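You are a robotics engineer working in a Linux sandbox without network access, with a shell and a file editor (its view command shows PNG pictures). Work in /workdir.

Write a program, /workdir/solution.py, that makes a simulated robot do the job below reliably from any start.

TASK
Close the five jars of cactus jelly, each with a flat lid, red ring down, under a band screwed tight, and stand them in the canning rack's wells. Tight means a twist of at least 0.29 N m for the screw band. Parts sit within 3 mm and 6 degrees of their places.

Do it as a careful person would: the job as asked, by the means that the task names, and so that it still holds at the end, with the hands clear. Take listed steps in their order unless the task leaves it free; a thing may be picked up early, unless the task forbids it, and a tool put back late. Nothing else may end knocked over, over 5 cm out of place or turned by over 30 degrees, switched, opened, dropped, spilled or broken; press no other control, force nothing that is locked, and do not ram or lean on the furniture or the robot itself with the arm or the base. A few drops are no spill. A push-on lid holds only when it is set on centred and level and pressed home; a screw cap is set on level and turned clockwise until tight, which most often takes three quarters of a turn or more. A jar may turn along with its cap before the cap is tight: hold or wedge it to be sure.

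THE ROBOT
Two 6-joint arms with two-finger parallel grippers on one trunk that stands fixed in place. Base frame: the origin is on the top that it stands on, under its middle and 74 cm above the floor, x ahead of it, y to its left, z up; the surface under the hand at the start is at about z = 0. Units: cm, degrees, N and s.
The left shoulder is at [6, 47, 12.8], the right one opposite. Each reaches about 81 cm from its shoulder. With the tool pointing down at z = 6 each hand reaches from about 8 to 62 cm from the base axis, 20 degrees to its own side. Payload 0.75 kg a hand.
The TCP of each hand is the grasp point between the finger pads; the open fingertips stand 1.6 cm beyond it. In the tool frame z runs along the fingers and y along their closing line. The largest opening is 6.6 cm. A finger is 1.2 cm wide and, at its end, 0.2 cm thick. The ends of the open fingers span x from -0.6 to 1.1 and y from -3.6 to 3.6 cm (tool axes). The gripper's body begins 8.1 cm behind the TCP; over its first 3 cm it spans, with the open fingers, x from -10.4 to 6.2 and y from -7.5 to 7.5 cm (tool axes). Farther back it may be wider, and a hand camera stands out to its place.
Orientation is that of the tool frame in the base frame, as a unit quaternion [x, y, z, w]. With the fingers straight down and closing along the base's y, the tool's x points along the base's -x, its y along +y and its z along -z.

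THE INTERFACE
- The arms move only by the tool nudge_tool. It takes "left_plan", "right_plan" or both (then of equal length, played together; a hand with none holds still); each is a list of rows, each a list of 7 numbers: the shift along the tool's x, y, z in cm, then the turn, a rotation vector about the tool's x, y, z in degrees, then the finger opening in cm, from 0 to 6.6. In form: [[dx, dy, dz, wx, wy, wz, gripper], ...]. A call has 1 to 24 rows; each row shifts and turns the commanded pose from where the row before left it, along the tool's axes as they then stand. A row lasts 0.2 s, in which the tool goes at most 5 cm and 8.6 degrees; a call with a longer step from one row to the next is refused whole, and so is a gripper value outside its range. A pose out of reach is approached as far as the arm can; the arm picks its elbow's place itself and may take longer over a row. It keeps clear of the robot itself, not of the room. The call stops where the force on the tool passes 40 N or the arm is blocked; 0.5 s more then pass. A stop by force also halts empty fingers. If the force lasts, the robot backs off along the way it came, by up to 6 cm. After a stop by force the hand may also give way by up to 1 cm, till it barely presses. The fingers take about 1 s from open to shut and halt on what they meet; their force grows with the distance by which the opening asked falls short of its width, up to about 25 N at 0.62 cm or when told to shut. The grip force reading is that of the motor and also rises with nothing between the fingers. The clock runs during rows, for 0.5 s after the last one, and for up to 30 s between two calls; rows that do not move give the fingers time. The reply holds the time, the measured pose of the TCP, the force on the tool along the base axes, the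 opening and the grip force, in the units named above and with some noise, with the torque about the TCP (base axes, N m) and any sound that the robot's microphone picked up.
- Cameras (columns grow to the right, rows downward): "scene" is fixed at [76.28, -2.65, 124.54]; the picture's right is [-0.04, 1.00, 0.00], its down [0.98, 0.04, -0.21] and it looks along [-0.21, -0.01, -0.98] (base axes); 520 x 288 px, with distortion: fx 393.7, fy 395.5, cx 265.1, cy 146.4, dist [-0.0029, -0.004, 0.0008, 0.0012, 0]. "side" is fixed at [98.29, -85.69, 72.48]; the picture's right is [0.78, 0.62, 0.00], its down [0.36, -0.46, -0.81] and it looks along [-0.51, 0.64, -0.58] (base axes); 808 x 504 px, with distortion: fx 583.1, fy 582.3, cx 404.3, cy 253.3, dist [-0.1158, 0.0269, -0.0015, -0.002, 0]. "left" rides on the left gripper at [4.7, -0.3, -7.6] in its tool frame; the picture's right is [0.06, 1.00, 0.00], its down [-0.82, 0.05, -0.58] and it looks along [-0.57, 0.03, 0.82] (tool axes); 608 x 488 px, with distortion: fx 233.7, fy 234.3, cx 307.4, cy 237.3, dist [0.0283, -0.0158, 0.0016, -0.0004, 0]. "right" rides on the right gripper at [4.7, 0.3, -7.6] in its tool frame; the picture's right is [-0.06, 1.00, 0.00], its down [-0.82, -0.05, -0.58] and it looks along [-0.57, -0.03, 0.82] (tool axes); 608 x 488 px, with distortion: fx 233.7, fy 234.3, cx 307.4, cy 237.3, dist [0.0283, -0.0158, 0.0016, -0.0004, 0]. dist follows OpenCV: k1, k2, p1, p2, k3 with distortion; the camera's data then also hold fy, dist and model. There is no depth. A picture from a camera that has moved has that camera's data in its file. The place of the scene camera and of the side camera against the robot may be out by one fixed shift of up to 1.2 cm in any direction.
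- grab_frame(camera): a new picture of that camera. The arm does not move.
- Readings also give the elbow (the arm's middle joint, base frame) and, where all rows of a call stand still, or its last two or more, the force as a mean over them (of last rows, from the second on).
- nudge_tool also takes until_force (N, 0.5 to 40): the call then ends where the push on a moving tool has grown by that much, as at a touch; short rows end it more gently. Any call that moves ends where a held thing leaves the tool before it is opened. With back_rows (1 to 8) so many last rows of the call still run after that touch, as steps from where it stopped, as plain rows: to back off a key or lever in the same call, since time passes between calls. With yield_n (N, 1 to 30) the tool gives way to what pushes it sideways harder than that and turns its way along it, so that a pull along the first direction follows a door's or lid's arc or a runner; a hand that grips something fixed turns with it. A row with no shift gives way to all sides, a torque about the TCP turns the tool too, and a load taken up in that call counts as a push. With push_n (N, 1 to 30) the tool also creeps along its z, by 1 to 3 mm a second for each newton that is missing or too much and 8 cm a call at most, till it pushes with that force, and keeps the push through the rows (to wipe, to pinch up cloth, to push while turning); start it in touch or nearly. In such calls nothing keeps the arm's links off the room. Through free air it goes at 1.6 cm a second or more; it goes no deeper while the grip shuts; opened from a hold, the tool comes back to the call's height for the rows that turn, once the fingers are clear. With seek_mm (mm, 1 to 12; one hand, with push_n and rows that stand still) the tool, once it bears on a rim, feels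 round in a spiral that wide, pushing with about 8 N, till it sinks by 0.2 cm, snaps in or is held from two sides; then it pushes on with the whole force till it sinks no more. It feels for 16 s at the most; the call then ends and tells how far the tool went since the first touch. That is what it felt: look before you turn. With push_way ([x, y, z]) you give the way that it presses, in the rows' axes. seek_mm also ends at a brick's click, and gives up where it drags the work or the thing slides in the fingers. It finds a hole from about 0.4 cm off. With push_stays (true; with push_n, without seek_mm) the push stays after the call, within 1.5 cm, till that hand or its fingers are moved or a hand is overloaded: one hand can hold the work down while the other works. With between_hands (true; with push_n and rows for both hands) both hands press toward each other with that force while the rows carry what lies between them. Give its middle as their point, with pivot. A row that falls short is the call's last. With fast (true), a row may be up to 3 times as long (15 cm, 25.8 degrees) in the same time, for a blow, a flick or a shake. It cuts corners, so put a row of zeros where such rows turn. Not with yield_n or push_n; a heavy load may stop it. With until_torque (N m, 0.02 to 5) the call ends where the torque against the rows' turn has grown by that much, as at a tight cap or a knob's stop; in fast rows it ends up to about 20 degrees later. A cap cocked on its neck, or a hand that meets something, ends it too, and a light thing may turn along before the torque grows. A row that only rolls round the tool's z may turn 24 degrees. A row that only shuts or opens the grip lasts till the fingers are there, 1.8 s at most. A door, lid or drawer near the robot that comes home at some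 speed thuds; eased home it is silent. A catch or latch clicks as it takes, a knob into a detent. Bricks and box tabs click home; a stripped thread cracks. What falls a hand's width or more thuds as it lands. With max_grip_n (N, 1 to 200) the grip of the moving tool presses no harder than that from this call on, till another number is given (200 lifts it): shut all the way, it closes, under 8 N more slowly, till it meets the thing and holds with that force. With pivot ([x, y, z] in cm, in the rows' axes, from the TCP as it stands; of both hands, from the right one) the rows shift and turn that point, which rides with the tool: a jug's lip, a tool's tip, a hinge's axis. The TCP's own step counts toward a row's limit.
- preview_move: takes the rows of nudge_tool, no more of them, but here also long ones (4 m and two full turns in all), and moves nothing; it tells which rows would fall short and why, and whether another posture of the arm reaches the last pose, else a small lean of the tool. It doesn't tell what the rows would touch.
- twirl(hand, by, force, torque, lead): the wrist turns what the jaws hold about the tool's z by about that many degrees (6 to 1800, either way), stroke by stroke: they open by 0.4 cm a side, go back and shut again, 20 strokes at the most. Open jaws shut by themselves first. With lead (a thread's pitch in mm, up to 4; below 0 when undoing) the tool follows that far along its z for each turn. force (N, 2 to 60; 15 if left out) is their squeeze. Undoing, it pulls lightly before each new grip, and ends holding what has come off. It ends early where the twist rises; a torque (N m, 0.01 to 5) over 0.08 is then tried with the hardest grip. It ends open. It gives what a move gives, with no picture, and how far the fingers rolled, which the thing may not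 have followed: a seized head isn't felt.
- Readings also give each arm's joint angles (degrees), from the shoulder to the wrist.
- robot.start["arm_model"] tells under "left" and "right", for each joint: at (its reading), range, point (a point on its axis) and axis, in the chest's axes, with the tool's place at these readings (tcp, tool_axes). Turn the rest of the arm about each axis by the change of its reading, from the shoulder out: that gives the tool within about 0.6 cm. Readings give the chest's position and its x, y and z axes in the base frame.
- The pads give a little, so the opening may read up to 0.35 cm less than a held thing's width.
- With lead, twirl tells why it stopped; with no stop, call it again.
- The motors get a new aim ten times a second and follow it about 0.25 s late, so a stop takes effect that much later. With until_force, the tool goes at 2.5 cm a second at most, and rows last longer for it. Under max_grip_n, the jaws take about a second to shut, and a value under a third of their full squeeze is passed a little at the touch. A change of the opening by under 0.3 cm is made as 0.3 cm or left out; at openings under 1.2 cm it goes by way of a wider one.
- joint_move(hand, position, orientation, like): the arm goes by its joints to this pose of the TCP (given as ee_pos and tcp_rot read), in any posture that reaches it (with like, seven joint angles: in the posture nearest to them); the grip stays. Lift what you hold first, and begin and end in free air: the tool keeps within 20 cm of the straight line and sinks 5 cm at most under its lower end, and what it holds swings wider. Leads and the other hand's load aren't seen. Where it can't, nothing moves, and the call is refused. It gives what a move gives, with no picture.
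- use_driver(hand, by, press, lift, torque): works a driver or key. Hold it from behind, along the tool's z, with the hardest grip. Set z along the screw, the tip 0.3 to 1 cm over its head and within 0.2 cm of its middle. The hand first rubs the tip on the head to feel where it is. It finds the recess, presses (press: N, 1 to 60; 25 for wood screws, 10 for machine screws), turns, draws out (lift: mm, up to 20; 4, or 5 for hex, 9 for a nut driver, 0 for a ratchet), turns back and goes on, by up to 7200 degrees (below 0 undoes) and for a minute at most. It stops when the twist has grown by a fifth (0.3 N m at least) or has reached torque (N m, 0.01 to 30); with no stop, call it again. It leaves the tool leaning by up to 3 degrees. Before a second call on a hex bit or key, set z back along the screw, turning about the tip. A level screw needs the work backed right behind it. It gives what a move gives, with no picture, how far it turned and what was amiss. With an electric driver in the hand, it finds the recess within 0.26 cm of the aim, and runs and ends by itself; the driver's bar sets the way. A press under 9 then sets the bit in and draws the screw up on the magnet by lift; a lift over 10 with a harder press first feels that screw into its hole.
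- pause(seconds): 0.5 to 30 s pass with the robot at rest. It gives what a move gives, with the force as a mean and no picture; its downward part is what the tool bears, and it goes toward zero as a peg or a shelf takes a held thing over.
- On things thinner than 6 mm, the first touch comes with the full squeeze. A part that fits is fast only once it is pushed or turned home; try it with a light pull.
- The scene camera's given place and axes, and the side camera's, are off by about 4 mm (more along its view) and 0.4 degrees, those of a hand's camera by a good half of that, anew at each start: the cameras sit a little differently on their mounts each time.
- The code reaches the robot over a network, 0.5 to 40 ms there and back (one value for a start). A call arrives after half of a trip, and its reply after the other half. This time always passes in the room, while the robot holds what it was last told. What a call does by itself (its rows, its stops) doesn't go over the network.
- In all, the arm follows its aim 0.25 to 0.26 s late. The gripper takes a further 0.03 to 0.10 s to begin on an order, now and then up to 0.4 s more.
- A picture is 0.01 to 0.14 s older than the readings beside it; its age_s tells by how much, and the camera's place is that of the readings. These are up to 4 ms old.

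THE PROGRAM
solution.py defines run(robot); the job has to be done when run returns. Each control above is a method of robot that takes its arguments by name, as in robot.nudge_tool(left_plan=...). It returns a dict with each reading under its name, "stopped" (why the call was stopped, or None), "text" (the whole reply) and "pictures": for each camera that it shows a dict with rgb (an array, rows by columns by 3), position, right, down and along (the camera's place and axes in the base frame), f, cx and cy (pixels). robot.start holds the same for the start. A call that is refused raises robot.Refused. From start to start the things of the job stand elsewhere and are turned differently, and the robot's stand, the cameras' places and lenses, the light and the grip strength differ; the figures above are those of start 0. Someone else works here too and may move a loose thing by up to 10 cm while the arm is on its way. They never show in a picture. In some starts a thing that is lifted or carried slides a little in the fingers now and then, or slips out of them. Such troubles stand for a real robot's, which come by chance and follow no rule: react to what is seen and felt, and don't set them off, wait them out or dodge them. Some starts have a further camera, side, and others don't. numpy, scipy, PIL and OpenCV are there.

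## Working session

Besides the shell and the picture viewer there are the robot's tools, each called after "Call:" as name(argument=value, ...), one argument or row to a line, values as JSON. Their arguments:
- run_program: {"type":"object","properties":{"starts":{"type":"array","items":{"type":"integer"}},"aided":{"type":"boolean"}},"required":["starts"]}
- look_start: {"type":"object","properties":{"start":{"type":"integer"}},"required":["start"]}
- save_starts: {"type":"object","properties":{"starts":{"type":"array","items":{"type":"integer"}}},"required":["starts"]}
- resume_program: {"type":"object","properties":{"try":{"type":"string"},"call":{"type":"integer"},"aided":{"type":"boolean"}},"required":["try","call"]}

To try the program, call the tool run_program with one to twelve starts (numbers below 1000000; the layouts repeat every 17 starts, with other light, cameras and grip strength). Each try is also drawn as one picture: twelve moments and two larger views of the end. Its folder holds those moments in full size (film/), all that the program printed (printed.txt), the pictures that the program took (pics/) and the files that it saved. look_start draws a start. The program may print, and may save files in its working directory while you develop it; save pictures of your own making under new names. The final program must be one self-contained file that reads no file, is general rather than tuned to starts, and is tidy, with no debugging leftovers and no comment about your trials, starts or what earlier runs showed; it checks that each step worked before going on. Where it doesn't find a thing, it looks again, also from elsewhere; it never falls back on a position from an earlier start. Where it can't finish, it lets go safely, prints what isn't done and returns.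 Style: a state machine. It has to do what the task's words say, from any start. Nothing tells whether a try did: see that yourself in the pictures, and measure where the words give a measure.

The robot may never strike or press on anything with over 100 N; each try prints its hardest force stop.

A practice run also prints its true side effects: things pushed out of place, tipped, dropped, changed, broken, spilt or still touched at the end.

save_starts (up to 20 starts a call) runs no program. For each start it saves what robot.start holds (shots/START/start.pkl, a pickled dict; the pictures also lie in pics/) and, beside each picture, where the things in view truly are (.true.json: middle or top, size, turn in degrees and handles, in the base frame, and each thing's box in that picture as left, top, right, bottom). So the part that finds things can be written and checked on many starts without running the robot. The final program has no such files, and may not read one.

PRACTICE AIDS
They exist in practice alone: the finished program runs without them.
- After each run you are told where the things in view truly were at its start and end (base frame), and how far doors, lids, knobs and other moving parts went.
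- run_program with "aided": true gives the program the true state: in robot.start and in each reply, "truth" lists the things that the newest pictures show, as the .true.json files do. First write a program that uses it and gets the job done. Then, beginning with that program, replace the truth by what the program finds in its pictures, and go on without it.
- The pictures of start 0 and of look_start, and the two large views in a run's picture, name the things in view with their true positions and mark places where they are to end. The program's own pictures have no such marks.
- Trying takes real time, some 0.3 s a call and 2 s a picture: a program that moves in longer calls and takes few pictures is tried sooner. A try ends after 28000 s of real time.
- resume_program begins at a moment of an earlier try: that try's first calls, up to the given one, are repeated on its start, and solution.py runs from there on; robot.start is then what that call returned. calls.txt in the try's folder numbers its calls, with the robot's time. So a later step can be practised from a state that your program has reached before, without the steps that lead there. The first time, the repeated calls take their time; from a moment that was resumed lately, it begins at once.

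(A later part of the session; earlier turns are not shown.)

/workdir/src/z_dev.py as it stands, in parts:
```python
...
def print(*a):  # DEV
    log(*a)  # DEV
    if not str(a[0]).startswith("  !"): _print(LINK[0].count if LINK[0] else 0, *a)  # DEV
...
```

```bash
cd /workdir && python build.py && python -c "
import importlib.util,sys
s=importlib.util.spec_from_file_location('s','solution.py'); m=importlib.util.module_from_spec(s); s.loader.exec_module(m); print(m.run)" && (python -m pyflakes solution.py 2>/dev/null; true) && grep -nE "DEV|log\(|tell\(|truth" solution.py; wc -l solution.py; cp solution.py w/clean_139.py; diff w/clean_134.py solution.py
```

```text
2628 lines; longest 145
<function run at 0x7fb3114b3ba0>
212:                layer = np.dstack([90 * np.log((r + g + b) / 3 + 50), 260 * (r - b) / (r + b + 60)])
291:    light = cv2.GaussianBlur(np.log(shot.image.mean(2) + 30), (0, 0), 0.7)
497:    for layer in (90 * np.log((r + g + b) / 3 + 50), 260 * (r - b) / (r + b + 60), 150 * (r - g) / (r + g + 30)):
2628 solution.py
98a99,102
> class Jam(Trouble):
>     """A move was stopped by the force on the tool."""
> 
> 
716c720
<                 raise Trouble(reply["stopped"].split(";")[0])
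---
>                 raise (Jam if "force on the tool" in reply["stopped"] else Trouble)(reply["stopped"].split(";")[0])
768a773,779
>     def rub(self, point, at, step=0.3):
>         """A move in touch with something. To a stretched arm a rub reads as a great force, so it tells of a stop rather than failing."""
>         with suppress(Jam):
>             self.put(point, at, step=step, learn=False)
>             return True
>         return False
> 
1852c1863,1865
<         """Lets go of what has been set down, and takes the fingers off it the way they came."""
---
>         """Lets go of what has been set down, and takes the fingers off it the way they came.
> 
>         A jar that has slid toward the tips holds the fingers wide, and they first pass below its top to where they are free."""
1853a1867
>         slid = min(5 * (arm.width - 6.3), 1.8) if load else 0.0
1856c1870,1871
<             arm.shift(0.1 * UP, learn=False)
---
>             with suppress(Jam):
>                 arm.shift(0.1 * UP, learn=False)
1857a1873,1876
>         if slid > 0.5:
>             arm.shift(-1.2 * UP, step=0.3, learn=False)
>             arm.shift(slid * ahead, step=0.3, learn=False)
>             arm.shift(1.2 * UP, step=0.3, learn=False)
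2199c2218,2219
<         at, beyond_it = lid.centre + grip.offset, 1.7 * unit(cross(grip.r[:, 1], lid.normal))
---
>         flat = lid.centre[2] - self.room.floor(lid.centre) < 0.85
>         at, beyond_it = lid.centre + grip.offset - 0.3 * flat * UP, 1.7 * unit(cross(grip.r[:, 1], lid.normal))
2202d2221
<         flat = lid.centre[2] - self.room.floor(lid.centre) < 0.85
2205,2207d2223
<         lag = (arm.pose[0] + arm.pose[1] @ HEEL - at) @ unit(beyond_it)
<         if flat and lag > 0.2:
<             arm.shift(-lag * unit(beyond_it), step=0.3, learn=False)
2208a2225,2228
>         width = self.pinch_lid(-unit(beyond_it), 6.32 if flat else 0.0 if self.under(lid) else 6.04)
>         if flat:
>             short = np.interp(width, (6.0, 6.34, 6.47), (1.3, 0.85, 0.5))
>             lid.centre = at_height(arm.pose[0] + arm.pose[1] @ HEEL - short * unit(beyond_it), lid.centre[2])
2210c2230
<         if not 6.0 < arm.fingers(5.6, force=LID_SQUEEZE) < 6.4:
---
>         if not 6.0 < width < (6.4 if self.under(lid) else 6.56):
2218a2239,2249
>     def pinch_lid(self, back, wanted):
>         """Fingers that close beyond a lid's middle stand too narrow. They have centred it, and can open and draw farther back."""
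>         arm = self.left
>         for _ in range(3):
>             width = arm.fingers(5.6, force=LID_SQUEEZE)
>             if width > wanted:
>                 return width
>             arm.open()
>             arm.shift(min(2.2 * (wanted + 0.15 - width), 1.0) * back, step=0.3, learn=False)
>         return arm.fingers(5.6, force=LID_SQUEEZE)
> 
2389,2395c2420,2423
<         for ahead, aside in ((0.1, 0), (0.6, 0), (-0.35, 0), (0.1, 0.55), (0.1, -0.55), (1.1, 0)):
<             beside = ahead * grip.ahead + aside * cross(UP, grip.ahead)
<             arm.put(foot, ring + beside + 0.8 * UP, step=0.5, exact=0.07)
<             arm.put(foot, ring + beside - 1.5 * UP, step=0.3, learn=False)
<             if -0.7 < arm.carried.foot[2] - ring[2] < -0.3:
<                 arm.shift(-0.7 * UP, step=0.3, learn=False)
<             if arm.carried.foot[2] < ring[2] - 0.7:
---
>         drift = np.interp(arm.q[2], (42, 62), (0.2, 0.0))  # a stretched arm sinks outward
>         for ahead, aside in ((0.1, 0), (-0.35, 0), (0.1, 0.55), (0.1, -0.55), (0.6, 0), (1.1, 0)):
>             place = ring + (ahead - drift) * grip.ahead + aside * cross(UP, grip.ahead)
>             if self.goes_in(arm, place):
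2397,2399d2424
<             if arm.carried.foot[2] > ring[2] + 0.5:
<                 raise Trouble("something is in the way above the ring")
<             arm.put(foot, ring + beside + 0.8 * UP, step=0.5, learn=False)
2402,2403c2427,2432
<         spot = at_height(ring + beside + np.clip(arm.carried.foot - ring - beside, -0.2, 0.2), RACK_FLOOR)
<         arm.put(foot, spot - 0.2 * UP, step=0.3, learn=False)
---
>         for give in (0.2, 0.6, 0.6):
>             spot = at_height(place + np.clip(arm.carried.foot - place, -give, give), RACK_FLOOR)
>             if arm.rub(foot, spot - 0.2 * UP):
>                 break
>         if arm.carried.foot[2] > ring[2] - 0.3:
>             raise Trouble("the jar does not go down in its ring")
2405a2435,2448
> 
>     def goes_in(self, arm, place):
>         """Lowers the jar's foot at a place on the level of the rings, as long as it meets little force. If it rests there, lifts it."""
>         arm.put(arm.held.foot, place + 0.8 * UP, step=0.5, exact=0.07)
>         for depth in (1.5, 2.2, 2.8):
>             arm.rub(arm.held.foot, place - depth * UP)
>             sunk = place[2] - arm.carried.foot[2]
>             if sunk > 0.7:
>                 return True
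>             if arm.read("contact_force")[2] > 5 + 12 * max(sunk, 0):
>                 break
>         if sunk < -0.5:
>             raise Trouble("something is in the way above the ring")
>         return not arm.rub(arm.held.foot, place + 0.8 * UP, 0.5) and arm.carried.foot[2] < place[2] - 0.3
```

Call:
run_program(
  starts=[290,291,292,293,294,295],
)

```text
start 290: the program ran to its end; ended at 2340 s after 1413 calls; force stops 0; side effects: none; picture: runs/139_start290/film.png
truly, at the start (base frame, cm): canning rack middle [51.0, -10.0, 1.9], turned 90.0 degrees; jelly jar middle [47.8, -53.2, 5.8], turned 123.0 degrees; flat lid middle [63.2, 10.9, 2.4], turned 89.0 degrees; jelly jar middle [63.4, -47.1, 5.8], turned 151.0 degrees; flat lid middle [63.4, 21.3, 2.4], turned 89.0 degrees; jelly jar middle [51.7, -39.5, 5.8], turned 93.0 degrees; flat lid middle [63.6, 31.7, 2.4], turned 89.0 degrees; jelly jar middle [37.9, -53.9, 5.8], turned -5.0 degrees; flat lid middle [63.8, 42.1, 2.4], turned 89.0 degrees; jelly jar middle [36.1, -38.5, 5.8], turned 103.0 degrees; flat lid middle [52.3, 16.4, 2.4], turned 89.0 degrees; screw band middle [39.3, 8.8, 1.8], turned 162.0 degrees; screw band middle [36.3, 21.0, 1.8], turned -144.0 degrees; screw band middle [41.6, 32.2, 1.8], turned 89.0 degrees; screw band middle [41.9, 47.5, 1.7], turned -160.0 degrees; screw band middle [52.7, 37.2, 1.8], turned 89.0 degrees
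truly, at the end (base frame, cm): canning rack middle [51.1, -10.1, 1.9], turned 90.0 degrees; jelly jar middle [48.6, -2.2, 5.6], turned 89.0 degrees; flat lid middle [57.9, -5.4, 10.4], turned -28.0 degrees; jelly jar middle [48.6, -18.1, 5.6], turned 108.0 degrees; flat lid middle [48.6, -18.1, 10.4], turned -10.0 degrees; jelly jar middle [57.9, -14.9, 5.6], turned 24.0 degrees; flat lid middle [42.7, -10.2, 10.4], turned -13.0 degrees; jelly jar middle [42.7, -10.3, 5.6], turned -31.0 degrees; flat lid middle [48.6, -2.3, 10.4], turned -14.0 degrees; jelly jar middle [57.9, -5.3, 5.6], turned -12.0 degrees; flat lid middle [57.9, -15.0, 10.4], turned -2.0 degrees; screw band middle [57.9, -5.3, 10.0], turned -41.0 degrees; screw band middle [57.9, -14.9, 10.0], turned 42.0 degrees; screw band middle [48.6, -18.1, 10.0], turned -105.0 degrees; screw band middle [48.6, -2.2, 10.0], turned -4.0 degrees; screw band middle [42.7, -10.3, 10.0], turned -113.0 degrees
Band 1 has taken a twist of 0.39 N m.
Band 2 has taken a twist of 0.33 N m.
Trouble: stopped in row 13 (left hand): the held thing left the tool
Band 3 has taken a twist of 0.38 N m.
Band 4 has taken a twist of 0.39 N m.
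Trouble: the jar is not where it was
Band 5 has taken a twist of 0.39 N m.
All jars stand closed in the rack.

start 291: the program ran to its end; ended at 1995 s after 1257 calls; force stops 0; side effects: none; picture: runs/139_start291/film.png
truly, at the start (base frame, cm): canning rack middle [55.5, -9.0, 1.9], turned 93.0 degrees; jelly jar middle [68.1, -48.8, 5.8], turned -105.0 degrees; flat lid middle [65.7, 12.2, 2.4], turned 93.0 degrees; jelly jar middle [58.4, -34.9, 5.8], turned 167.0 degrees; flat lid middle [65.2, 22.6, 2.4], turned 93.0 degrees; jelly jar middle [40.2, -53.3, 5.8], turned 61.0 degrees; flat lid middle [64.7, 33.0, 2.4], turned 93.0 degrees; jelly jar middle [39.1, -41.6, 5.8], turned -70.0 degrees; flat lid middle [64.2, 43.4, 2.4], turned 93.0 degrees; jelly jar middle [46.8, -31.1, 5.8], turned -178.0 degrees; flat lid middle [54.5, 16.9, 2.4], turned 93.0 degrees; screw band middle [43.7, 11.2, 1.8], turned 93.0 degrees; screw band middle [43.0, 26.4, 1.8], turned 92.0 degrees; screw band middle [52.9, 26.4, 1.8], turned -67.0 degrees; screw band middle [39.0, 43.7, 1.8], turned -158.0 degrees; screw band middle [53.5, 37.7, 1.8], turned 93.0 degrees
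truly, at the end (base frame, cm): canning rack middle [55.5, -9.0, 1.9], turned 93.0 degrees; jelly jar middle [47.1, -9.5, 5.6], turned -165.0 degrees; flat lid middle [62.5, -13.4, 10.4], turned 37.0 degrees; jelly jar middle [62.6, -13.4, 5.6], turned 143.0 degrees; flat lid middle [53.4, -17.0, 10.4], turned 6.0 degrees; jelly jar middle [52.6, -1.4, 5.6], turned -18.0 degrees; flat lid middle [47.2, -9.5, 10.4], turned -59.0 degrees; jelly jar middle [53.4, -17.0, 5.6], turned -119.0 degrees; flat lid middle [52.6, -1.4, 10.4], turned -78.0 degrees; jelly jar middle [61.9, -3.9, 5.6], turned 173.0 degrees; flat lid middle [61.9, -3.9, 10.4], turned 14.0 degrees; screw band middle [53.4, -17.0, 10.0], turned -58.0 degrees; screw band middle [61.9, -3.9, 10.0], turned -83.0 degrees; screw band middle [62.6, -13.4, 10.0], turned 123.0 degrees; screw band middle [52.6, -1.4, 10.0], turned -59.0 degrees; screw band middle [47.1, -9.5, 10.0], turned -155.0 degrees
Band 1 has taken a twist of 0.38 N m.
Band 2 has taken a twist of 0.40 N m.
Trouble: the jar is not where it was
Band 3 has taken a twist of 0.36 N m.
Band 4 has taken a twist of 0.37 N m.
Band 5 has taken a twist of 0.34 N m.
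All jars stand closed in the rack.

start 292: the program ran to its end; ended at 1898 s after 1230 calls; force stops 0; side effects: none; picture: runs/139_start292/film.png
truly, at the start (base frame, cm): canning rack middle [52.1, -4.1, 1.9], turned 3.0 degrees; jelly jar middle [50.8, -49.0, 5.8], turned 145.0 degrees; flat lid middle [59.4, 18.0, 2.4], turned 93.0 degrees; jelly jar middle [61.6, -28.0, 5.8], turned 7.0 degrees; flat lid middle [58.8, 28.4, 2.4], turned 93.0 degrees; jelly jar middle [61.4, -47.4, 5.8], turned 71.0 degrees; flat lid middle [58.3, 38.8, 2.4], turned 93.0 degrees; jelly jar middle [34.2, -26.4, 5.8], turned 8.0 degrees; flat lid middle [57.7, 49.2, 2.4], turned 93.0 degrees; jelly jar middle [46.3, -23.2, 5.8], turned 15.0 degrees; flat lid middle [48.1, 22.6, 2.4], turned 93.0 degrees; screw band middle [37.4, 16.8, 1.8], turned 93.0 degrees; screw band middle [34.0, 27.2, 1.8], turned -111.0 degrees; screw band middle [36.3, 37.6, 1.8], turned 93.0 degrees; screw band middle [32.9, 47.8, 1.8], turned 4.0 degrees; screw band middle [47.0, 43.4, 1.8], turned 93.0 degrees
truly, at the end (base frame, cm): canning rack middle [52.2, -4.3, 1.9], turned 4.0 degrees; jelly jar middle [51.6, 4.1, 5.6], turned -172.0 degrees; flat lid middle [57.4, -10.7, 10.4], turned -41.0 degrees; jelly jar middle [57.4, -10.7, 5.6], turned -64.0 degrees; flat lid middle [47.9, -11.3, 10.4], turned -49.0 degrees; jelly jar middle [44.1, -2.3, 5.6], turned 108.0 degrees; flat lid middle [44.0, -2.3, 10.4], turned -10.0 degrees; jelly jar middle [47.9, -11.2, 5.6], turned -50.0 degrees; flat lid middle [51.5, 4.1, 10.4], turned -17.0 degrees; jelly jar middle [59.8, -1.1, 5.6], turned -102.0 degrees; flat lid middle [59.9, -1.2, 10.4], turned -74.0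 degrees; screw band middle [47.9, -11.2, 10.0], turned -124.0 degrees; screw band middle [59.8, -1.1, 10.0], turned -20.0 degrees; screw band middle [57.4, -10.7, 10.0], turned -148.0 degrees; screw band middle [51.6, 4.1, 10.0], turned 154.0 degrees; screw band middle [44.1, -2.3, 10.0], turned -119.0 degrees
Band 1 has taken a twist of 0.37 N m.
Trouble: the closed jar is not where it was
Band 2 has taken a twist of 0.37 N m.
Band 3 has taken a twist of 0.40 N m.
Band 4 has taken a twist of 0.41 N m.
Band 5 has taken a twist of 0.39 N m.
All jars stand closed in the rack.

start 293: the program ran to its end; ended at 1809 s after 1228 calls; force stops 0; side effects: none; picture: runs/139_start293/film.png
truly, at the start (base frame, cm): canning rack middle [48.2, -8.7, 1.9], turned 89.0 degrees; jelly jar middle [50.2, -28.9, 5.8], turned -85.0 degrees; flat lid middle [62.1, 10.4, 2.4], turned 88.0 degrees; jelly jar middle [43.3, -47.5, 5.8], turned -151.0 degrees; flat lid middle [62.5, 20.8, 2.4], turned 88.0 degrees; jelly jar middle [67.0, -29.1, 5.8], turned -114.0 degrees; flat lid middle [63.0, 31.2, 2.4], turned 88.0 degrees; jelly jar middle [64.4, -62.8, 3.4], turned 6.0 degrees; flat lid middle [63.4, 41.6, 2.4], turned 88.0 degrees; jelly jar middle [40.5, -29.8, 5.8], turned -89.0 degrees; flat lid middle [51.3, 16.1, 2.4], turned 88.0 degrees; screw band middle [40.1, 11.4, 1.8], turned 88.0 degrees; screw band middle [42.7, 20.8, 1.8], turned 170.0 degrees; screw band middle [41.0, 32.1, 1.8], turned 88.0 degrees; screw band middle [38.7, 43.8, 1.8], turned -144.0 degrees; screw band middle [52.4, 47.4, 1.6], turned -34.0 degrees
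truly, at the end (base frame, cm): canning rack middle [48.2, -8.7, 1.9], turned 89.0 degrees; jelly jar middle [54.8, -3.9, 5.6], turned -122.0 degrees; flat lid middle [54.8, -3.9, 10.4], turned 11.0 degrees; jelly jar middle [39.9, -8.5, 5.6], turned -173.0 degrees; flat lid middle [45.6, -16.6, 10.4], turned -3.0 degrees; jelly jar middle [45.6, -16.6, 5.6], turned -135.0 degrees; flat lid middle [39.8, -8.4, 10.4], turned -9.0 degrees; jelly jar middle [45.7, -0.9, 5.6], turned -180.0 degrees; flat lid middle [45.7, -1.0, 10.4], turned 9.0 degrees; jelly jar middle [55.0, -13.6, 5.6], turned -161.0 degrees; flat lid middle [55.0, -13.7, 10.4], turned -14.0 degrees; screw band middle [45.6, -16.6, 10.0], turned -70.0 degrees; screw band middle [55.0, -13.6, 10.0], turned -49.0 degrees; screw band middle [54.8, -3.9, 10.0], turned -90.0 degrees; screw band middle [39.9, -8.5, 10.0], turned 17.0 degrees; screw band middle [45.7, -0.9, 10.0], turned 146.0 degrees
Band 1 has taken a twist of 0.40 N m.
Band 2 has taken a twist of 0.41 N m.
Trouble: stopped in row 5 (right hand): the held thing left the tool
Band 3 has taken a twist of 0.39 N m.
Band 4 has taken a twist of 0.43 N m.
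Band 5 has taken a twist of 0.40 N m.
All jars stand closed in the rack.

start 294: the program ran to its end; ended at 1842 s after 1216 calls; force stops 0; side effects: none; picture: runs/139_start294/film.png
truly, at the start (base frame, cm): canning rack middle [48.9, -11.1, 1.9], turned 87.0 degrees; jelly jar middle [49.4, -53.8, 5.8], turned -8.0 degrees; flat lid middle [64.0, 13.1, 2.4], turned 92.0 degrees; jelly jar middle [60.7, -30.5, 5.8], turned 121.0 degrees; flat lid middle [63.6, 23.5, 2.4], turned 92.0 degrees; jelly jar middle [60.8, -51.4, 5.8], turned 140.0 degrees; flat lid middle [63.3, 33.9, 2.4], turned 92.0 degrees; jelly jar middle [39.4, -52.1, 5.8], turned -86.0 degrees; flat lid middle [63.0, 44.3, 2.4], turned 92.0 degrees; jelly jar middle [42.0, -37.1, 5.8], turned 132.0 degrees; flat lid middle [52.8, 17.9, 2.4], turned 92.0 degrees; screw band middle [39.4, 10.7, 1.8], turned -171.0 degrees; screw band middle [35.4, 22.6, 1.7], turned -179.0 degrees; screw band middle [41.3, 33.2, 1.8], turned 92.0 degrees; screw band middle [36.4, 45.8, 1.6], turned -128.0 degrees; screw band middle [52.9, 37.8, 1.8], turned 75.0 degrees
truly, at the end (base frame, cm): canning rack middle [48.9, -11.1, 1.9], turned 87.0 degrees; jelly jar middle [40.7, -10.6, 5.6], turned -48.0 degrees; flat lid middle [46.1, -18.8, 10.4], turned -28.0 degrees; jelly jar middle [55.4, -16.3, 5.6], turned 74.0 degrees; flat lid middle [55.9, -6.5, 10.4], turned 1.0 degrees; jelly jar middle [46.8, -3.2, 5.6], turned -135.0 degrees; flat lid middle [46.8, -3.2, 10.4], turned 39.0 degrees; jelly jar middle [55.9, -6.6, 5.6], turned -96.0 degrees; flat lid middle [40.7, -10.7, 10.4], turned -48.0 degrees; jelly jar middle [46.0, -18.8, 5.6], turned 62.0 degrees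; flat lid middle [55.4, -16.2, 10.4], turned -12.0 degrees; screw band middle [55.4, -16.3, 10.0], turned 5.0 degrees; screw band middle [46.0, -18.8, 10.0], turned -47.0 degrees; screw band middle [55.9, -6.6, 10.0], turned -100.0 degrees; screw band middle [40.7, -10.6, 10.0], turned -2.0 degrees; screw band middle [46.8, -3.2, 10.0], turned -75.0 degrees
Trouble: the band is not where it was
Band 1 has taken a twist of 0.38 N m.
Band 2 has taken a twist of 0.42 N m.
Band 3 has taken a twist of 0.39 N m.
Band 4 has taken a twist of 0.37 N m.
Band 5 has taken a twist of 0.38 N m.
All jars stand closed in the rack.

start 295: the program ran to its end; ended at 1729 s after 1146 calls; force stops 0; side effects: none; picture: runs/139_start295/film.png
truly, at the start (base frame, cm): canning rack middle [50.8, -7.8, 1.9], turned 179.0 degrees; jelly jar middle [68.5, -52.8, 5.8], turned 59.0 degrees; flat lid middle [61.9, 13.1, 2.4], turned 90.0 degrees; jelly jar middle [62.6, -38.1, 5.8], turned -23.0 degrees; flat lid middle [62.0, 23.5, 2.4], turned 90.0 degrees; jelly jar middle [53.5, -42.6, 5.8], turned 92.0 degrees; flat lid middle [62.0, 33.9, 2.4], turned 90.0 degrees; jelly jar middle [40.4, -45.8, 5.8], turned 34.0 degrees; flat lid middle [62.0, 44.3, 2.4], turned 90.0 degrees; jelly jar middle [53.4, -53.4, 5.8], turned -39.0 degrees; flat lid middle [50.9, 18.3, 2.4], turned 90.0 degrees; screw band middle [39.9, 13.1, 1.8], turned 90.0 degrees; screw band middle [36.5, 24.0, 1.8], turned -25.0 degrees; screw band middle [48.9, 28.8, 1.8], turned 3.0 degrees; screw band middle [34.3, 44.5, 1.8], turned -87.0 degrees; screw band middle [45.5, 44.3, 1.8], turned 130.0 degrees
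truly, at the end (base frame, cm): canning rack middle [50.8, -7.8, 1.9], turned 179.0 degrees; jelly jar middle [45.9, -1.0, 5.6], turned 47.0 degrees; flat lid middle [50.9, -16.1, 10.4], turned -2.0 degrees; jelly jar middle [50.9, -16.1, 5.6], turned -67.0 degrees; flat lid middle [42.7, -10.2, 10.4], turned 56.0 degrees; jelly jar middle [58.8, -10.6, 5.6], turned 87.0 degrees; flat lid middle [55.7, -1.2, 10.4], turned 9.0 degrees; jelly jar middle [42.7, -10.2, 5.6], turned 62.0 degrees; flat lid middle [45.8, -0.9, 10.4], turned 4.0 degrees; jelly jar middle [55.7, -1.1, 5.6], turned -40.0 degrees; flat lid middle [58.8, -10.6, 10.4], turned -4.0 degrees; screw band middle [42.7, -10.2, 10.0], turned -14.0 degrees; screw band middle [58.8, -10.6, 10.0], turned 147.0 degrees; screw band middle [50.9, -16.1, 10.0], turned 171.0 degrees; screw band middle [55.7, -1.1, 10.0], turned 87.0 degrees; screw band middle [45.9, -1.0, 10.0], turned -58.0 degrees
Band 1 has taken a twist of 0.42 N m.
Band 2 has taken a twist of 0.43 N m.
Band 3 has taken a twist of 0.42 N m.
Band 4 has taken a twist of 0.45 N m.
Band 5 has taken a twist of 0.40 N m.
All jars stand closed in the rack.
```

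```bash
cd /workdir; ls -ld --time-style=full-iso runs/139_* ; ls -l --time-style=full-iso runs/139_*/film.png runs/138_*/film.png runs/137_*/film.png runs/136_*/film.png; ps aux --sort=-%cpu | head -5
```

```text
drwxr-xr-x 4 agent agent 4096 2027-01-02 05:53:17.737690820 +0000 runs/139_start290
drwxr-xr-x 4 agent agent 4096 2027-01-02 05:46:30.469673643 +0000 runs/139_start291
drwxr-xr-x 4 agent agent 4096 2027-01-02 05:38:17.885652866 +0000 runs/139_start292
drwxr-xr-x 4 agent agent 4096 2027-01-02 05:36:54.393649345 +0000 runs/139_start293
drwxr-xr-x 4 agent agent 4096 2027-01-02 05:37:25.865650672 +0000 runs/139_start294
drwxr-xr-x 4 agent agent 4096 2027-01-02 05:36:13.881647636 +0000 runs/139_start295
-rw-r--r-- 1 agent agent 1536790 1970-01-01 00:00:00.000000000 +0000 runs/136_start282/film.png
-rw-r--r-- 1 agent agent 1526392 1970-01-01 00:00:00.000000000 +0000 runs/136_start286/film.png
-rw-r--r-- 1 agent agent 1407298 1970-01-01 00:00:00.000000000 +0000 runs/137_start280/film.png
-rw-r--r-- 1 agent agent 1340877 1970-01-01 00:00:00.000000000 +0000 runs/137_start285/film.png
-rw-r--r-- 1 agent agent 1474545 1970-01-01 00:00:00.000000000 +0000 runs/138_start280/film.png
-rw-r--r-- 1 agent agent 1330127 1970-01-01 00:00:00.000000000 +0000 runs/138_start285/film.png
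-rw-r--r-- 1 agent agent 1607819 1970-01-01 00:00:00.000000000 +0000 runs/139_start290/film.png
-rw-r--r-- 1 agent agent 1414355 1970-01-01 00:00:00.000000000 +0000 runs/139_start291/film.png
-rw-r--r-- 1 agent agent 1421310 1970-01-01 00:00:00.000000000 +0000 runs/139_start292/film.png
-rw-r--r-- 1 agent agent 1630812 1970-01-01 00:00:00.000000000 +0000 runs/139_start293/film.png
-rw-r--r-- 1 agent agent 1479858 1970-01-01 00:00:00.000000000 +0000 runs/139_start294/film.png
-rw-r--r-- 1 agent agent 1501350 1970-01-01 00:00:00.000000000 +0000 runs/139_start295/film.png
USER       PID %CPU %MEM    VSZ   RSS TTY      STAT START   TIME COMMAND
root      8539  0.4  0.0      0     0 ?        I    01:16   1:17 [kdamond.0]
root         1  0.4  0.3  67148 14224 ?        S<Ll Jan01   3:57 /process_api --firecracker-init --addr 0.0.0.0:2024 --max-ws-buffer-size 32768 --block-local-connections --log-vsock-port 5002 --control-vsock-port 5001 --listen-vsock-port 2024 --tcp-readiness-only --auth-required
root     11418  0.0  0.0      0     0 ?        R    04:12   0:02 [kworker/1:0-virtio_vsock]
```

View /workdir/runs/139_start293/film.png

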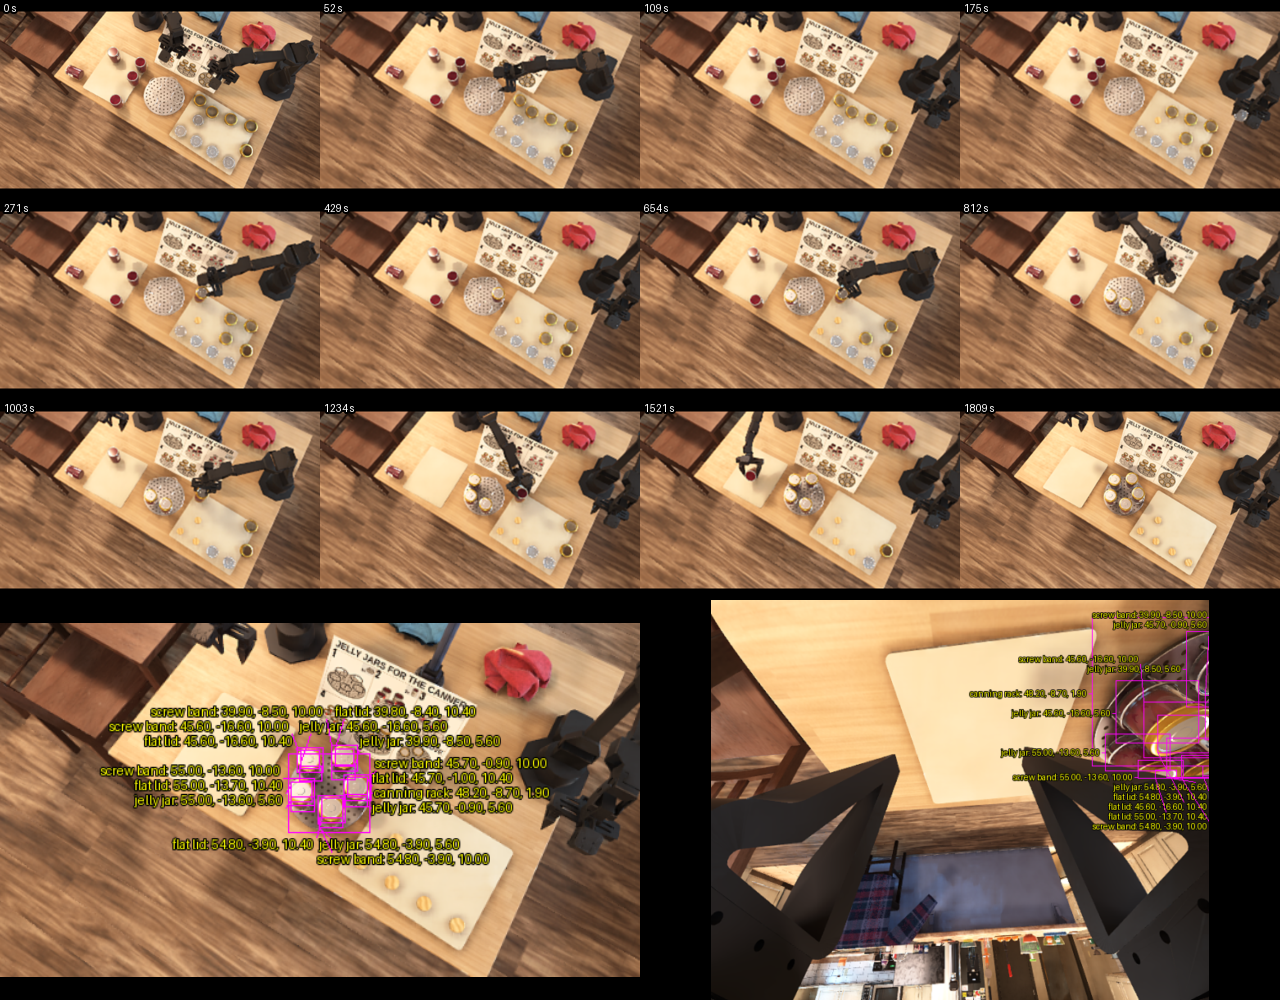

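Call:
run_program(
  starts=[296,297,298,299],
)

```text
start 296: the program ran to its end; ended at 2620 s after 1649 calls; force stops 1, the hardest at 44 N; side effects: none; picture: runs/140_start296/film.png
truly, at the start (base frame, cm): canning rack middle [49.3, -11.5, 1.9], turned 84.0 degrees; jelly jar middle [52.9, -35.5, 5.8], turned 135.0 degrees; flat lid middle [62.4, 11.2, 2.4], turned 88.0 degrees; jelly jar middle [67.9, -33.0, 5.8], turned -100.0 degrees; flat lid middle [62.7, 21.6, 2.4], turned 88.0 degrees; jelly jar middle [51.3, -53.7, 5.8], turned 16.0 degrees; flat lid middle [63.0, 32.0, 2.4], turned 88.0 degrees; jelly jar middle [42.1, -47.2, 5.8], turned 172.0 degrees; flat lid middle [63.3, 42.4, 2.4], turned 88.0 degrees; jelly jar middle [28.3, -37.9, 3.4], turned 91.0 degrees; flat lid middle [51.6, 16.7, 2.4], turned 88.0 degrees; screw band middle [39.5, 34.6, 1.8], turned 151.0 degrees; screw band middle [40.3, 13.5, 1.8], turned 47.0 degrees; screw band middle [50.6, 26.4, 1.8], turned 11.0 degrees; screw band middle [51.4, 47.2, 1.8], turned -169.0 degrees; screw band middle [52.2, 37.5, 1.8], turned 88.0 degrees
truly, at the end (base frame, cm): canning rack middle [49.3, -11.5, 1.9], turned 84.0 degrees; jelly jar middle [55.6, -17.0, 5.6], turned 90.0 degrees; flat lid middle [46.0, -19.1, 10.4], turned -6.0 degrees; jelly jar middle [46.1, -19.1, 5.6], turned -130.0 degrees; flat lid middle [56.4, -7.5, 10.4], turned -1.0 degrees; jelly jar middle [41.1, -10.7, 5.6], turned -29.0 degrees; flat lid middle [41.1, -10.7, 10.4], turned -41.0 degrees; jelly jar middle [56.4, -7.5, 5.6], turned 162.0 degrees; flat lid middle [47.7, -3.4, 10.4], turned -31.0 degrees; jelly jar middle [47.7, -3.3, 5.6], turned 160.0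 degrees; flat lid middle [55.6, -17.0, 10.4], turned 0.0 degrees; screw band middle [56.4, -7.5, 10.0], turned -35.0 degrees; screw band middle [55.6, -17.0, 10.0], turned -119.0 degrees; screw band middle [46.1, -19.1, 10.0], turned 175.0 degrees; screw band middle [47.7, -3.3, 10.0], turned -27.0 degrees; screw band middle [41.1, -10.7, 10.0], turned -138.0 degrees
Band 1 has taken a twist of 0.34 N m.
Trouble: stopped in row 5 (left hand): the force on the tool passed its limit at 44 N (the readings are from after the stop)
Band 2 has taken a twist of 0.35 N m.
Band 3 has taken a twist of 0.33 N m.
Band 4 has taken a twist of 0.32 N m.
Band 5 has taken a twist of 0.37 N m.
All jars stand closed in the rack.

start 297: the program ran to its end; ended at 966 s after 563 calls; force stops 0; side effects: none; picture: runs/140_start297/film.png
truly, at the start (base frame, cm): canning rack middle [54.5, -9.8, 1.9], turned 87.0 degrees; jelly jar middle [55.3, -52.2, 5.8], turned -106.0 degrees; flat lid middle [63.9, 11.5, 2.4], turned 90.0 degrees; jelly jar middle [57.1, -29.0, 5.8], turned 12.0 degrees; flat lid middle [63.8, 21.9, 2.4], turned 90.0 degrees; jelly jar middle [68.3, -33.8, 5.8], turned -177.0 degrees; flat lid middle [63.8, 32.3, 2.4], turned 90.0 degrees; jelly jar middle [42.1, -50.7, 5.8], turned 152.0 degrees; flat lid middle [63.7, 42.7, 2.4], turned 90.0 degrees; jelly jar middle [42.7, -33.0, 5.8], turned 167.0 degrees; flat lid middle [52.8, 16.7, 2.4], turned 90.0 degrees; screw band middle [41.9, 11.4, 1.8], turned 90.0 degrees; screw band middle [41.8, 21.8, 1.8], turned 90.0 degrees; screw band middle [41.8, 32.2, 1.8], turned 90.0 degrees; screw band middle [39.1, 44.2, 1.8], turned -120.0 degrees; screw band middle [52.7, 37.5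, 1.8], turned 90.0 degrees
truly, at the end (base frame, cm): canning rack middle [54.5, -10.1, 1.9], turned 88.0 degrees; jelly jar middle [55.3, -52.2, 5.8], turned -106.0 degrees; flat lid middle [72.2, 5.0, 3.6], turned 96.0 degrees; jelly jar middle [61.4, -5.5, 5.6], turned -3.0 degrees; flat lid middle [63.8, 21.9, 2.4], turned 90.0 degrees; jelly jar middle [68.3, -33.8, 5.8], turned -177.0 degrees; flat lid middle [63.8, 32.3, 2.4], turned 90.0 degrees; jelly jar middle [42.1, -50.7, 5.8], turned 152.0 degrees; flat lid middle [63.7, 42.7, 2.4], turned 90.0 degrees; jelly jar middle [67.4, 4.5, 3.5], turned -87.0 degrees; flat lid middle [61.5, -5.5, 10.4], turned 28.0 degrees; screw band middle [71.8, 4.9, 3.6], turned 95.0 degrees; screw band middle [61.4, -5.5, 10.0], turned -63.0 degrees; screw band middle [41.8, 32.2, 1.8], turned 90.0 degrees; screw band middle [39.1, 44.2, 1.8], turned -120.0 degrees; screw band middle [52.7, 37.5, 1.8], turned 90.0 degrees
Band 1 has taken a twist of 0.40 N m.
Trouble: the jar is not where it was
Band 2 has taken a twist of 0.45 N m.
Trouble: stopped in row 10 (left hand): the held thing left the tool
Trouble: no hand has room at the fallen jar
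Trouble: no hand has room at the fallen jar
Trouble: no hand has room at the fallen jar
Trouble: no hand has room at the fallen jar
Trouble: no hand has room at the fallen jar
Trouble: no hand has room at the fallen jar
Trouble: no hand has room at the fallen jar
Trouble: no hand has room at the fallen jar
Not done: 4 of the jars do not stand closed in the rack.

start 298: the program ran to its end; ended at 2224 s after 1428 calls; force stops 0; side effects: none; picture: runs/140_start298/film.png
truly, at the start (base frame, cm): canning rack middle [44.7, -3.4, 1.9], turned 91.0 degrees; jelly jar middle [58.0, -49.3, 5.8], turned -140.0 degrees; flat lid middle [57.7, 17.5, 2.4], turned 88.0 degrees; jelly jar middle [60.8, -32.0, 5.8], turned -30.0 degrees; flat lid middle [58.0, 27.9, 2.4], turned 88.0 degrees; jelly jar middle [32.1, -32.5, 5.8], turned -136.0 degrees; flat lid middle [58.3, 38.3, 2.4], turned 88.0 degrees; jelly jar middle [47.2, -44.8, 5.8], turned 37.0 degrees; flat lid middle [58.6, 48.7, 2.4], turned 88.0 degrees; jelly jar middle [42.5, -24.7, 5.8], turned 4.0 degrees; flat lid middle [46.9, 23.0, 2.4], turned 88.0 degrees; screw band middle [35.8, 18.1, 1.8], turned 88.0 degrees; screw band middle [30.3, 27.6, 1.8], turned -171.0 degrees; screw band middle [48.7, 32.6, 1.8], turned -115.0 degrees; screw band middle [30.9, 51.9, 1.5], turned 7.0 degrees; screw band middle [46.2, 49.7, 1.8], turned -10.0 degrees
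truly, at the end (base frame, cm): canning rack middle [44.7, -3.4, 1.9], turned 91.0 degrees; jelly jar middle [58.0, -49.3, 5.8], turned -140.0 degrees; flat lid middle [51.7, -8.1, 10.4], turned 9.0 degrees; jelly jar middle [42.2, -11.4, 5.6], turned -81.0 degrees; flat lid middle [42.2, -11.4, 10.4], turned -49.0 degrees; jelly jar middle [51.6, -8.2, 5.6], turned -164.0 degrees; flat lid middle [36.3, 6.4, 9.0], turned -1.0 degrees; jelly jar middle [40.2, 5.1, 6.6], turned 51.0 degrees; flat lid middle [58.6, 48.7, 2.4], turned 88.0 degrees; jelly jar middle [51.5, 1.7, 5.6], turned 49.0 degrees; flat lid middle [51.4, 1.7, 10.4], turned 31.0 degrees; screw band middle [51.6, -8.2, 10.0], turned -64.0 degrees; screw band middle [51.5, 1.7, 10.0], turned 39.0 degrees; screw band middle [42.2, -11.4, 10.0], turned 6.0 degrees; screw band middle [30.8, 52.1, 1.5], turned 8.0 degrees; screw band middle [36.6, 6.3, 8.7], turned 127.0 degrees
Trouble: the fingers have missed the band's wall
Band 1 has taken a twist of 0.33 N m.
Band 2 has taken a twist of 0.37 N m.
Trouble: the band is not where it was
Band 3 has taken a twist of 0.33 N m.
Band 4 has taken a twist of 0.32 N m.
Trouble: stopped in row 1 (left hand): the held thing left the tool
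Trouble: no hand has room at the fallen jar
Trouble: the closed jar is not where it was
Trouble: the closed jar is not where it was
Trouble: the closed jar is not where it was
Not done: 2 of the jars do not stand closed in the rack.

start 299: the program ran to its end; ended at 1846 s after 1213 calls; force stops 0; side effects: none; picture: runs/140_start299/film.png
truly, at the start (base frame, cm): canning rack middle [54.2, -10.1, 1.9], turned -92.0 degrees; jelly jar middle [51.4, -40.3, 5.8], turned -9.0 degrees; flat lid middle [62.5, 12.6, 2.4], turned 89.0 degrees; jelly jar middle [66.1, -33.6, 5.8], turned -104.0 degrees; flat lid middle [62.7, 23.0, 2.4], turned 89.0 degrees; jelly jar middle [50.6, -28.2, 5.8], turned -177.0 degrees; flat lid middle [62.8, 33.4, 2.4], turned 89.0 degrees; jelly jar middle [48.5, -52.7, 5.8], turned -41.0 degrees; flat lid middle [63.0, 43.8, 2.4], turned 89.0 degrees; jelly jar middle [39.7, -29.9, 5.8], turned 45.0 degrees; flat lid middle [51.6, 18.0, 2.4], turned 89.0 degrees; screw band middle [40.5, 12.9, 1.8], turned 89.0 degrees; screw band middle [37.3, 22.1, 1.8], turned -100.0 degrees; screw band middle [51.7, 30.5, 1.8], turned 68.0 degrees; screw band middle [37.9, 46.8, 1.7], turned 27.0 degrees; screw band middle [53.0, 42.6, 1.8], turned -62.0 degrees
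truly, at the end (base frame, cm): canning rack middle [54.2, -10.1, 1.9], turned -92.0 degrees; jelly jar middle [57.1, -2.2, 5.6], turned -44.0 degrees; flat lid middle [62.5, -10.3, 10.4], turned 19.0 degrees; jelly jar middle [47.4, -14.8, 5.6], turned 172.0 degrees; flat lid middle [47.4, -14.8, 10.4], turned -40.0 degrees; jelly jar middle [62.5, -10.4, 5.6], turned 127.0 degrees; flat lid middle [57.1, -2.2, 10.4], turned -13.0 degrees; jelly jar middle [47.7, -5.0, 5.6], turned 9.0 degrees; flat lid middle [47.7, -5.0, 10.4], turned 18.0 degrees; jelly jar middle [56.4, -18.1, 5.6], turned -6.0 degrees; flat lid middle [56.4, -18.1, 10.4], turned -29.0 degrees; screw band middle [47.4, -14.8, 10.0], turned -115.0 degrees; screw band middle [62.5, -10.4, 10.0], turned 104.0 degrees; screw band middle [56.4, -18.1, 10.0], turned -113.0 degrees; screw band middle [47.7, -5.0, 10.0], turned -149.0 degrees; screw band middle [57.1, -2.2, 10.0], turned 91.0 degrees
Trouble: stopped in row 6 (left hand): the held thing left the tool
Band 1 has taken a twist of 0.37 N m.
Band 2 has taken a twist of 0.44 N m.
Band 3 has taken a twist of 0.40 N m.
Band 4 has taken a twist of 0.41 N m.
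Band 5 has taken a twist of 0.40 N m.
All jars stand closed in the rack.
```

```bash
cd /workdir; cmp solution.py w/clean_139.py && echo "solution.py is the version that ran"; ls -ld --time-style=full-iso runs/140_*; for s in 297 298; do echo == $s; grep -n -i -E "left the tool|thud|stopped" runs/140_start$s/calls.txt | cut -c1-220 | head; done; grep -n -i "stopped" runs/140_start296/calls.txt | cut -c1-200 | head -3; tail -3 runs/140_start297/calls.txt | cut -c1-200
```

```text
solution.py is the version that ran
drwxr-xr-x 4 agent agent 4096 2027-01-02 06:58:04.569854761 +0000 runs/140_start296
drwxr-xr-x 4 agent agent 4096 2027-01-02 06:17:12.813751350 +0000 runs/140_start297
drwxr-xr-x 4 agent agent 4096 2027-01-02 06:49:33.661833211 +0000 runs/140_start298
drwxr-xr-x 4 agent agent 4096 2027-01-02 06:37:32.341802787 +0000 runs/140_start299
== 297
== 298
561 958.0 s nudge_tool
562 958.1 s grab_frame
563 965.9 s nudge_tool
```

View /workdir/runs/140_start297/film.png

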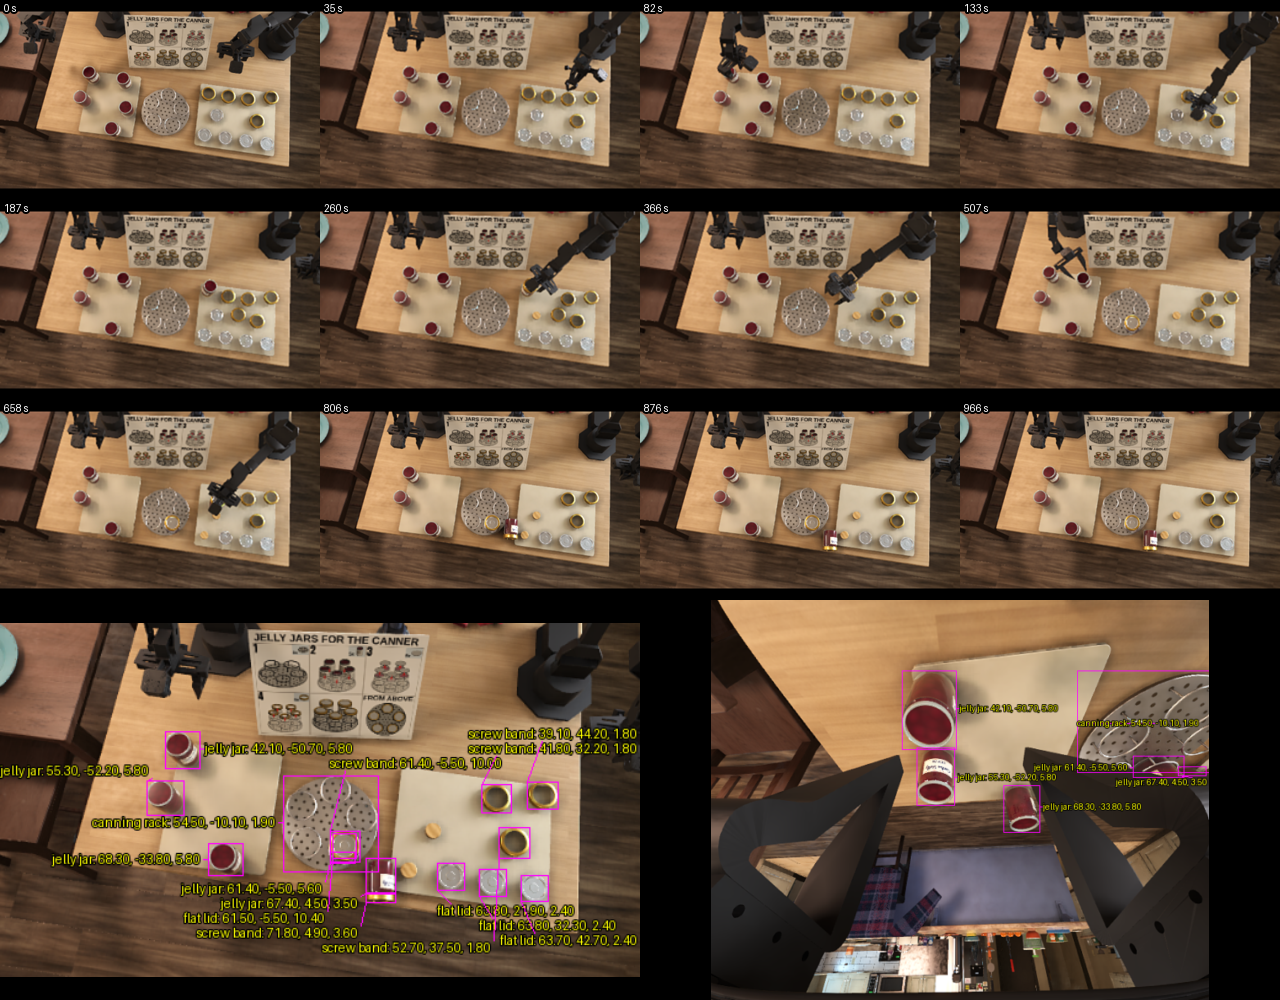

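View /workdir/runs/140_start298/film.png

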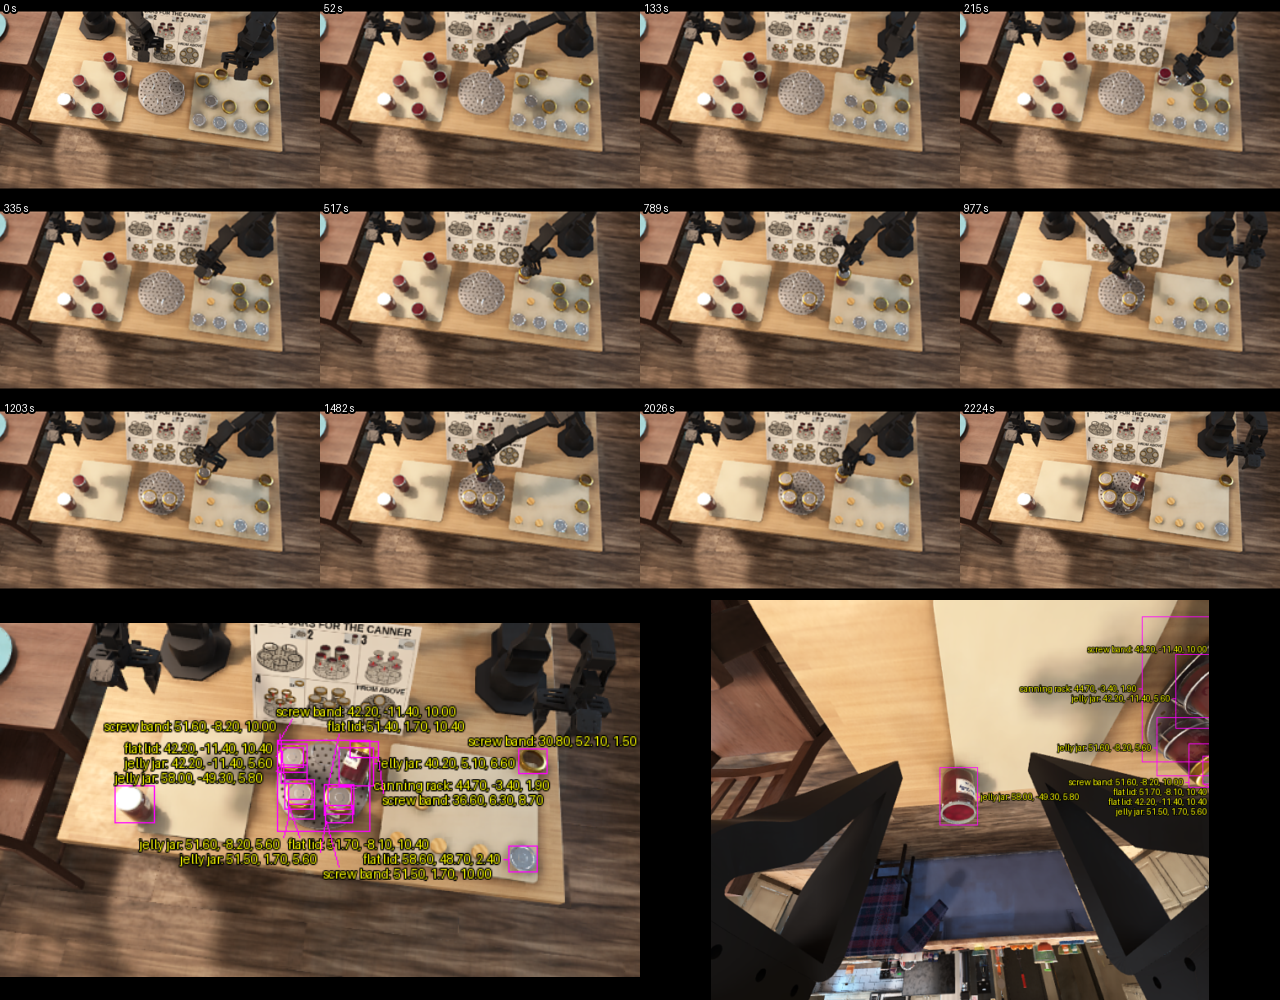

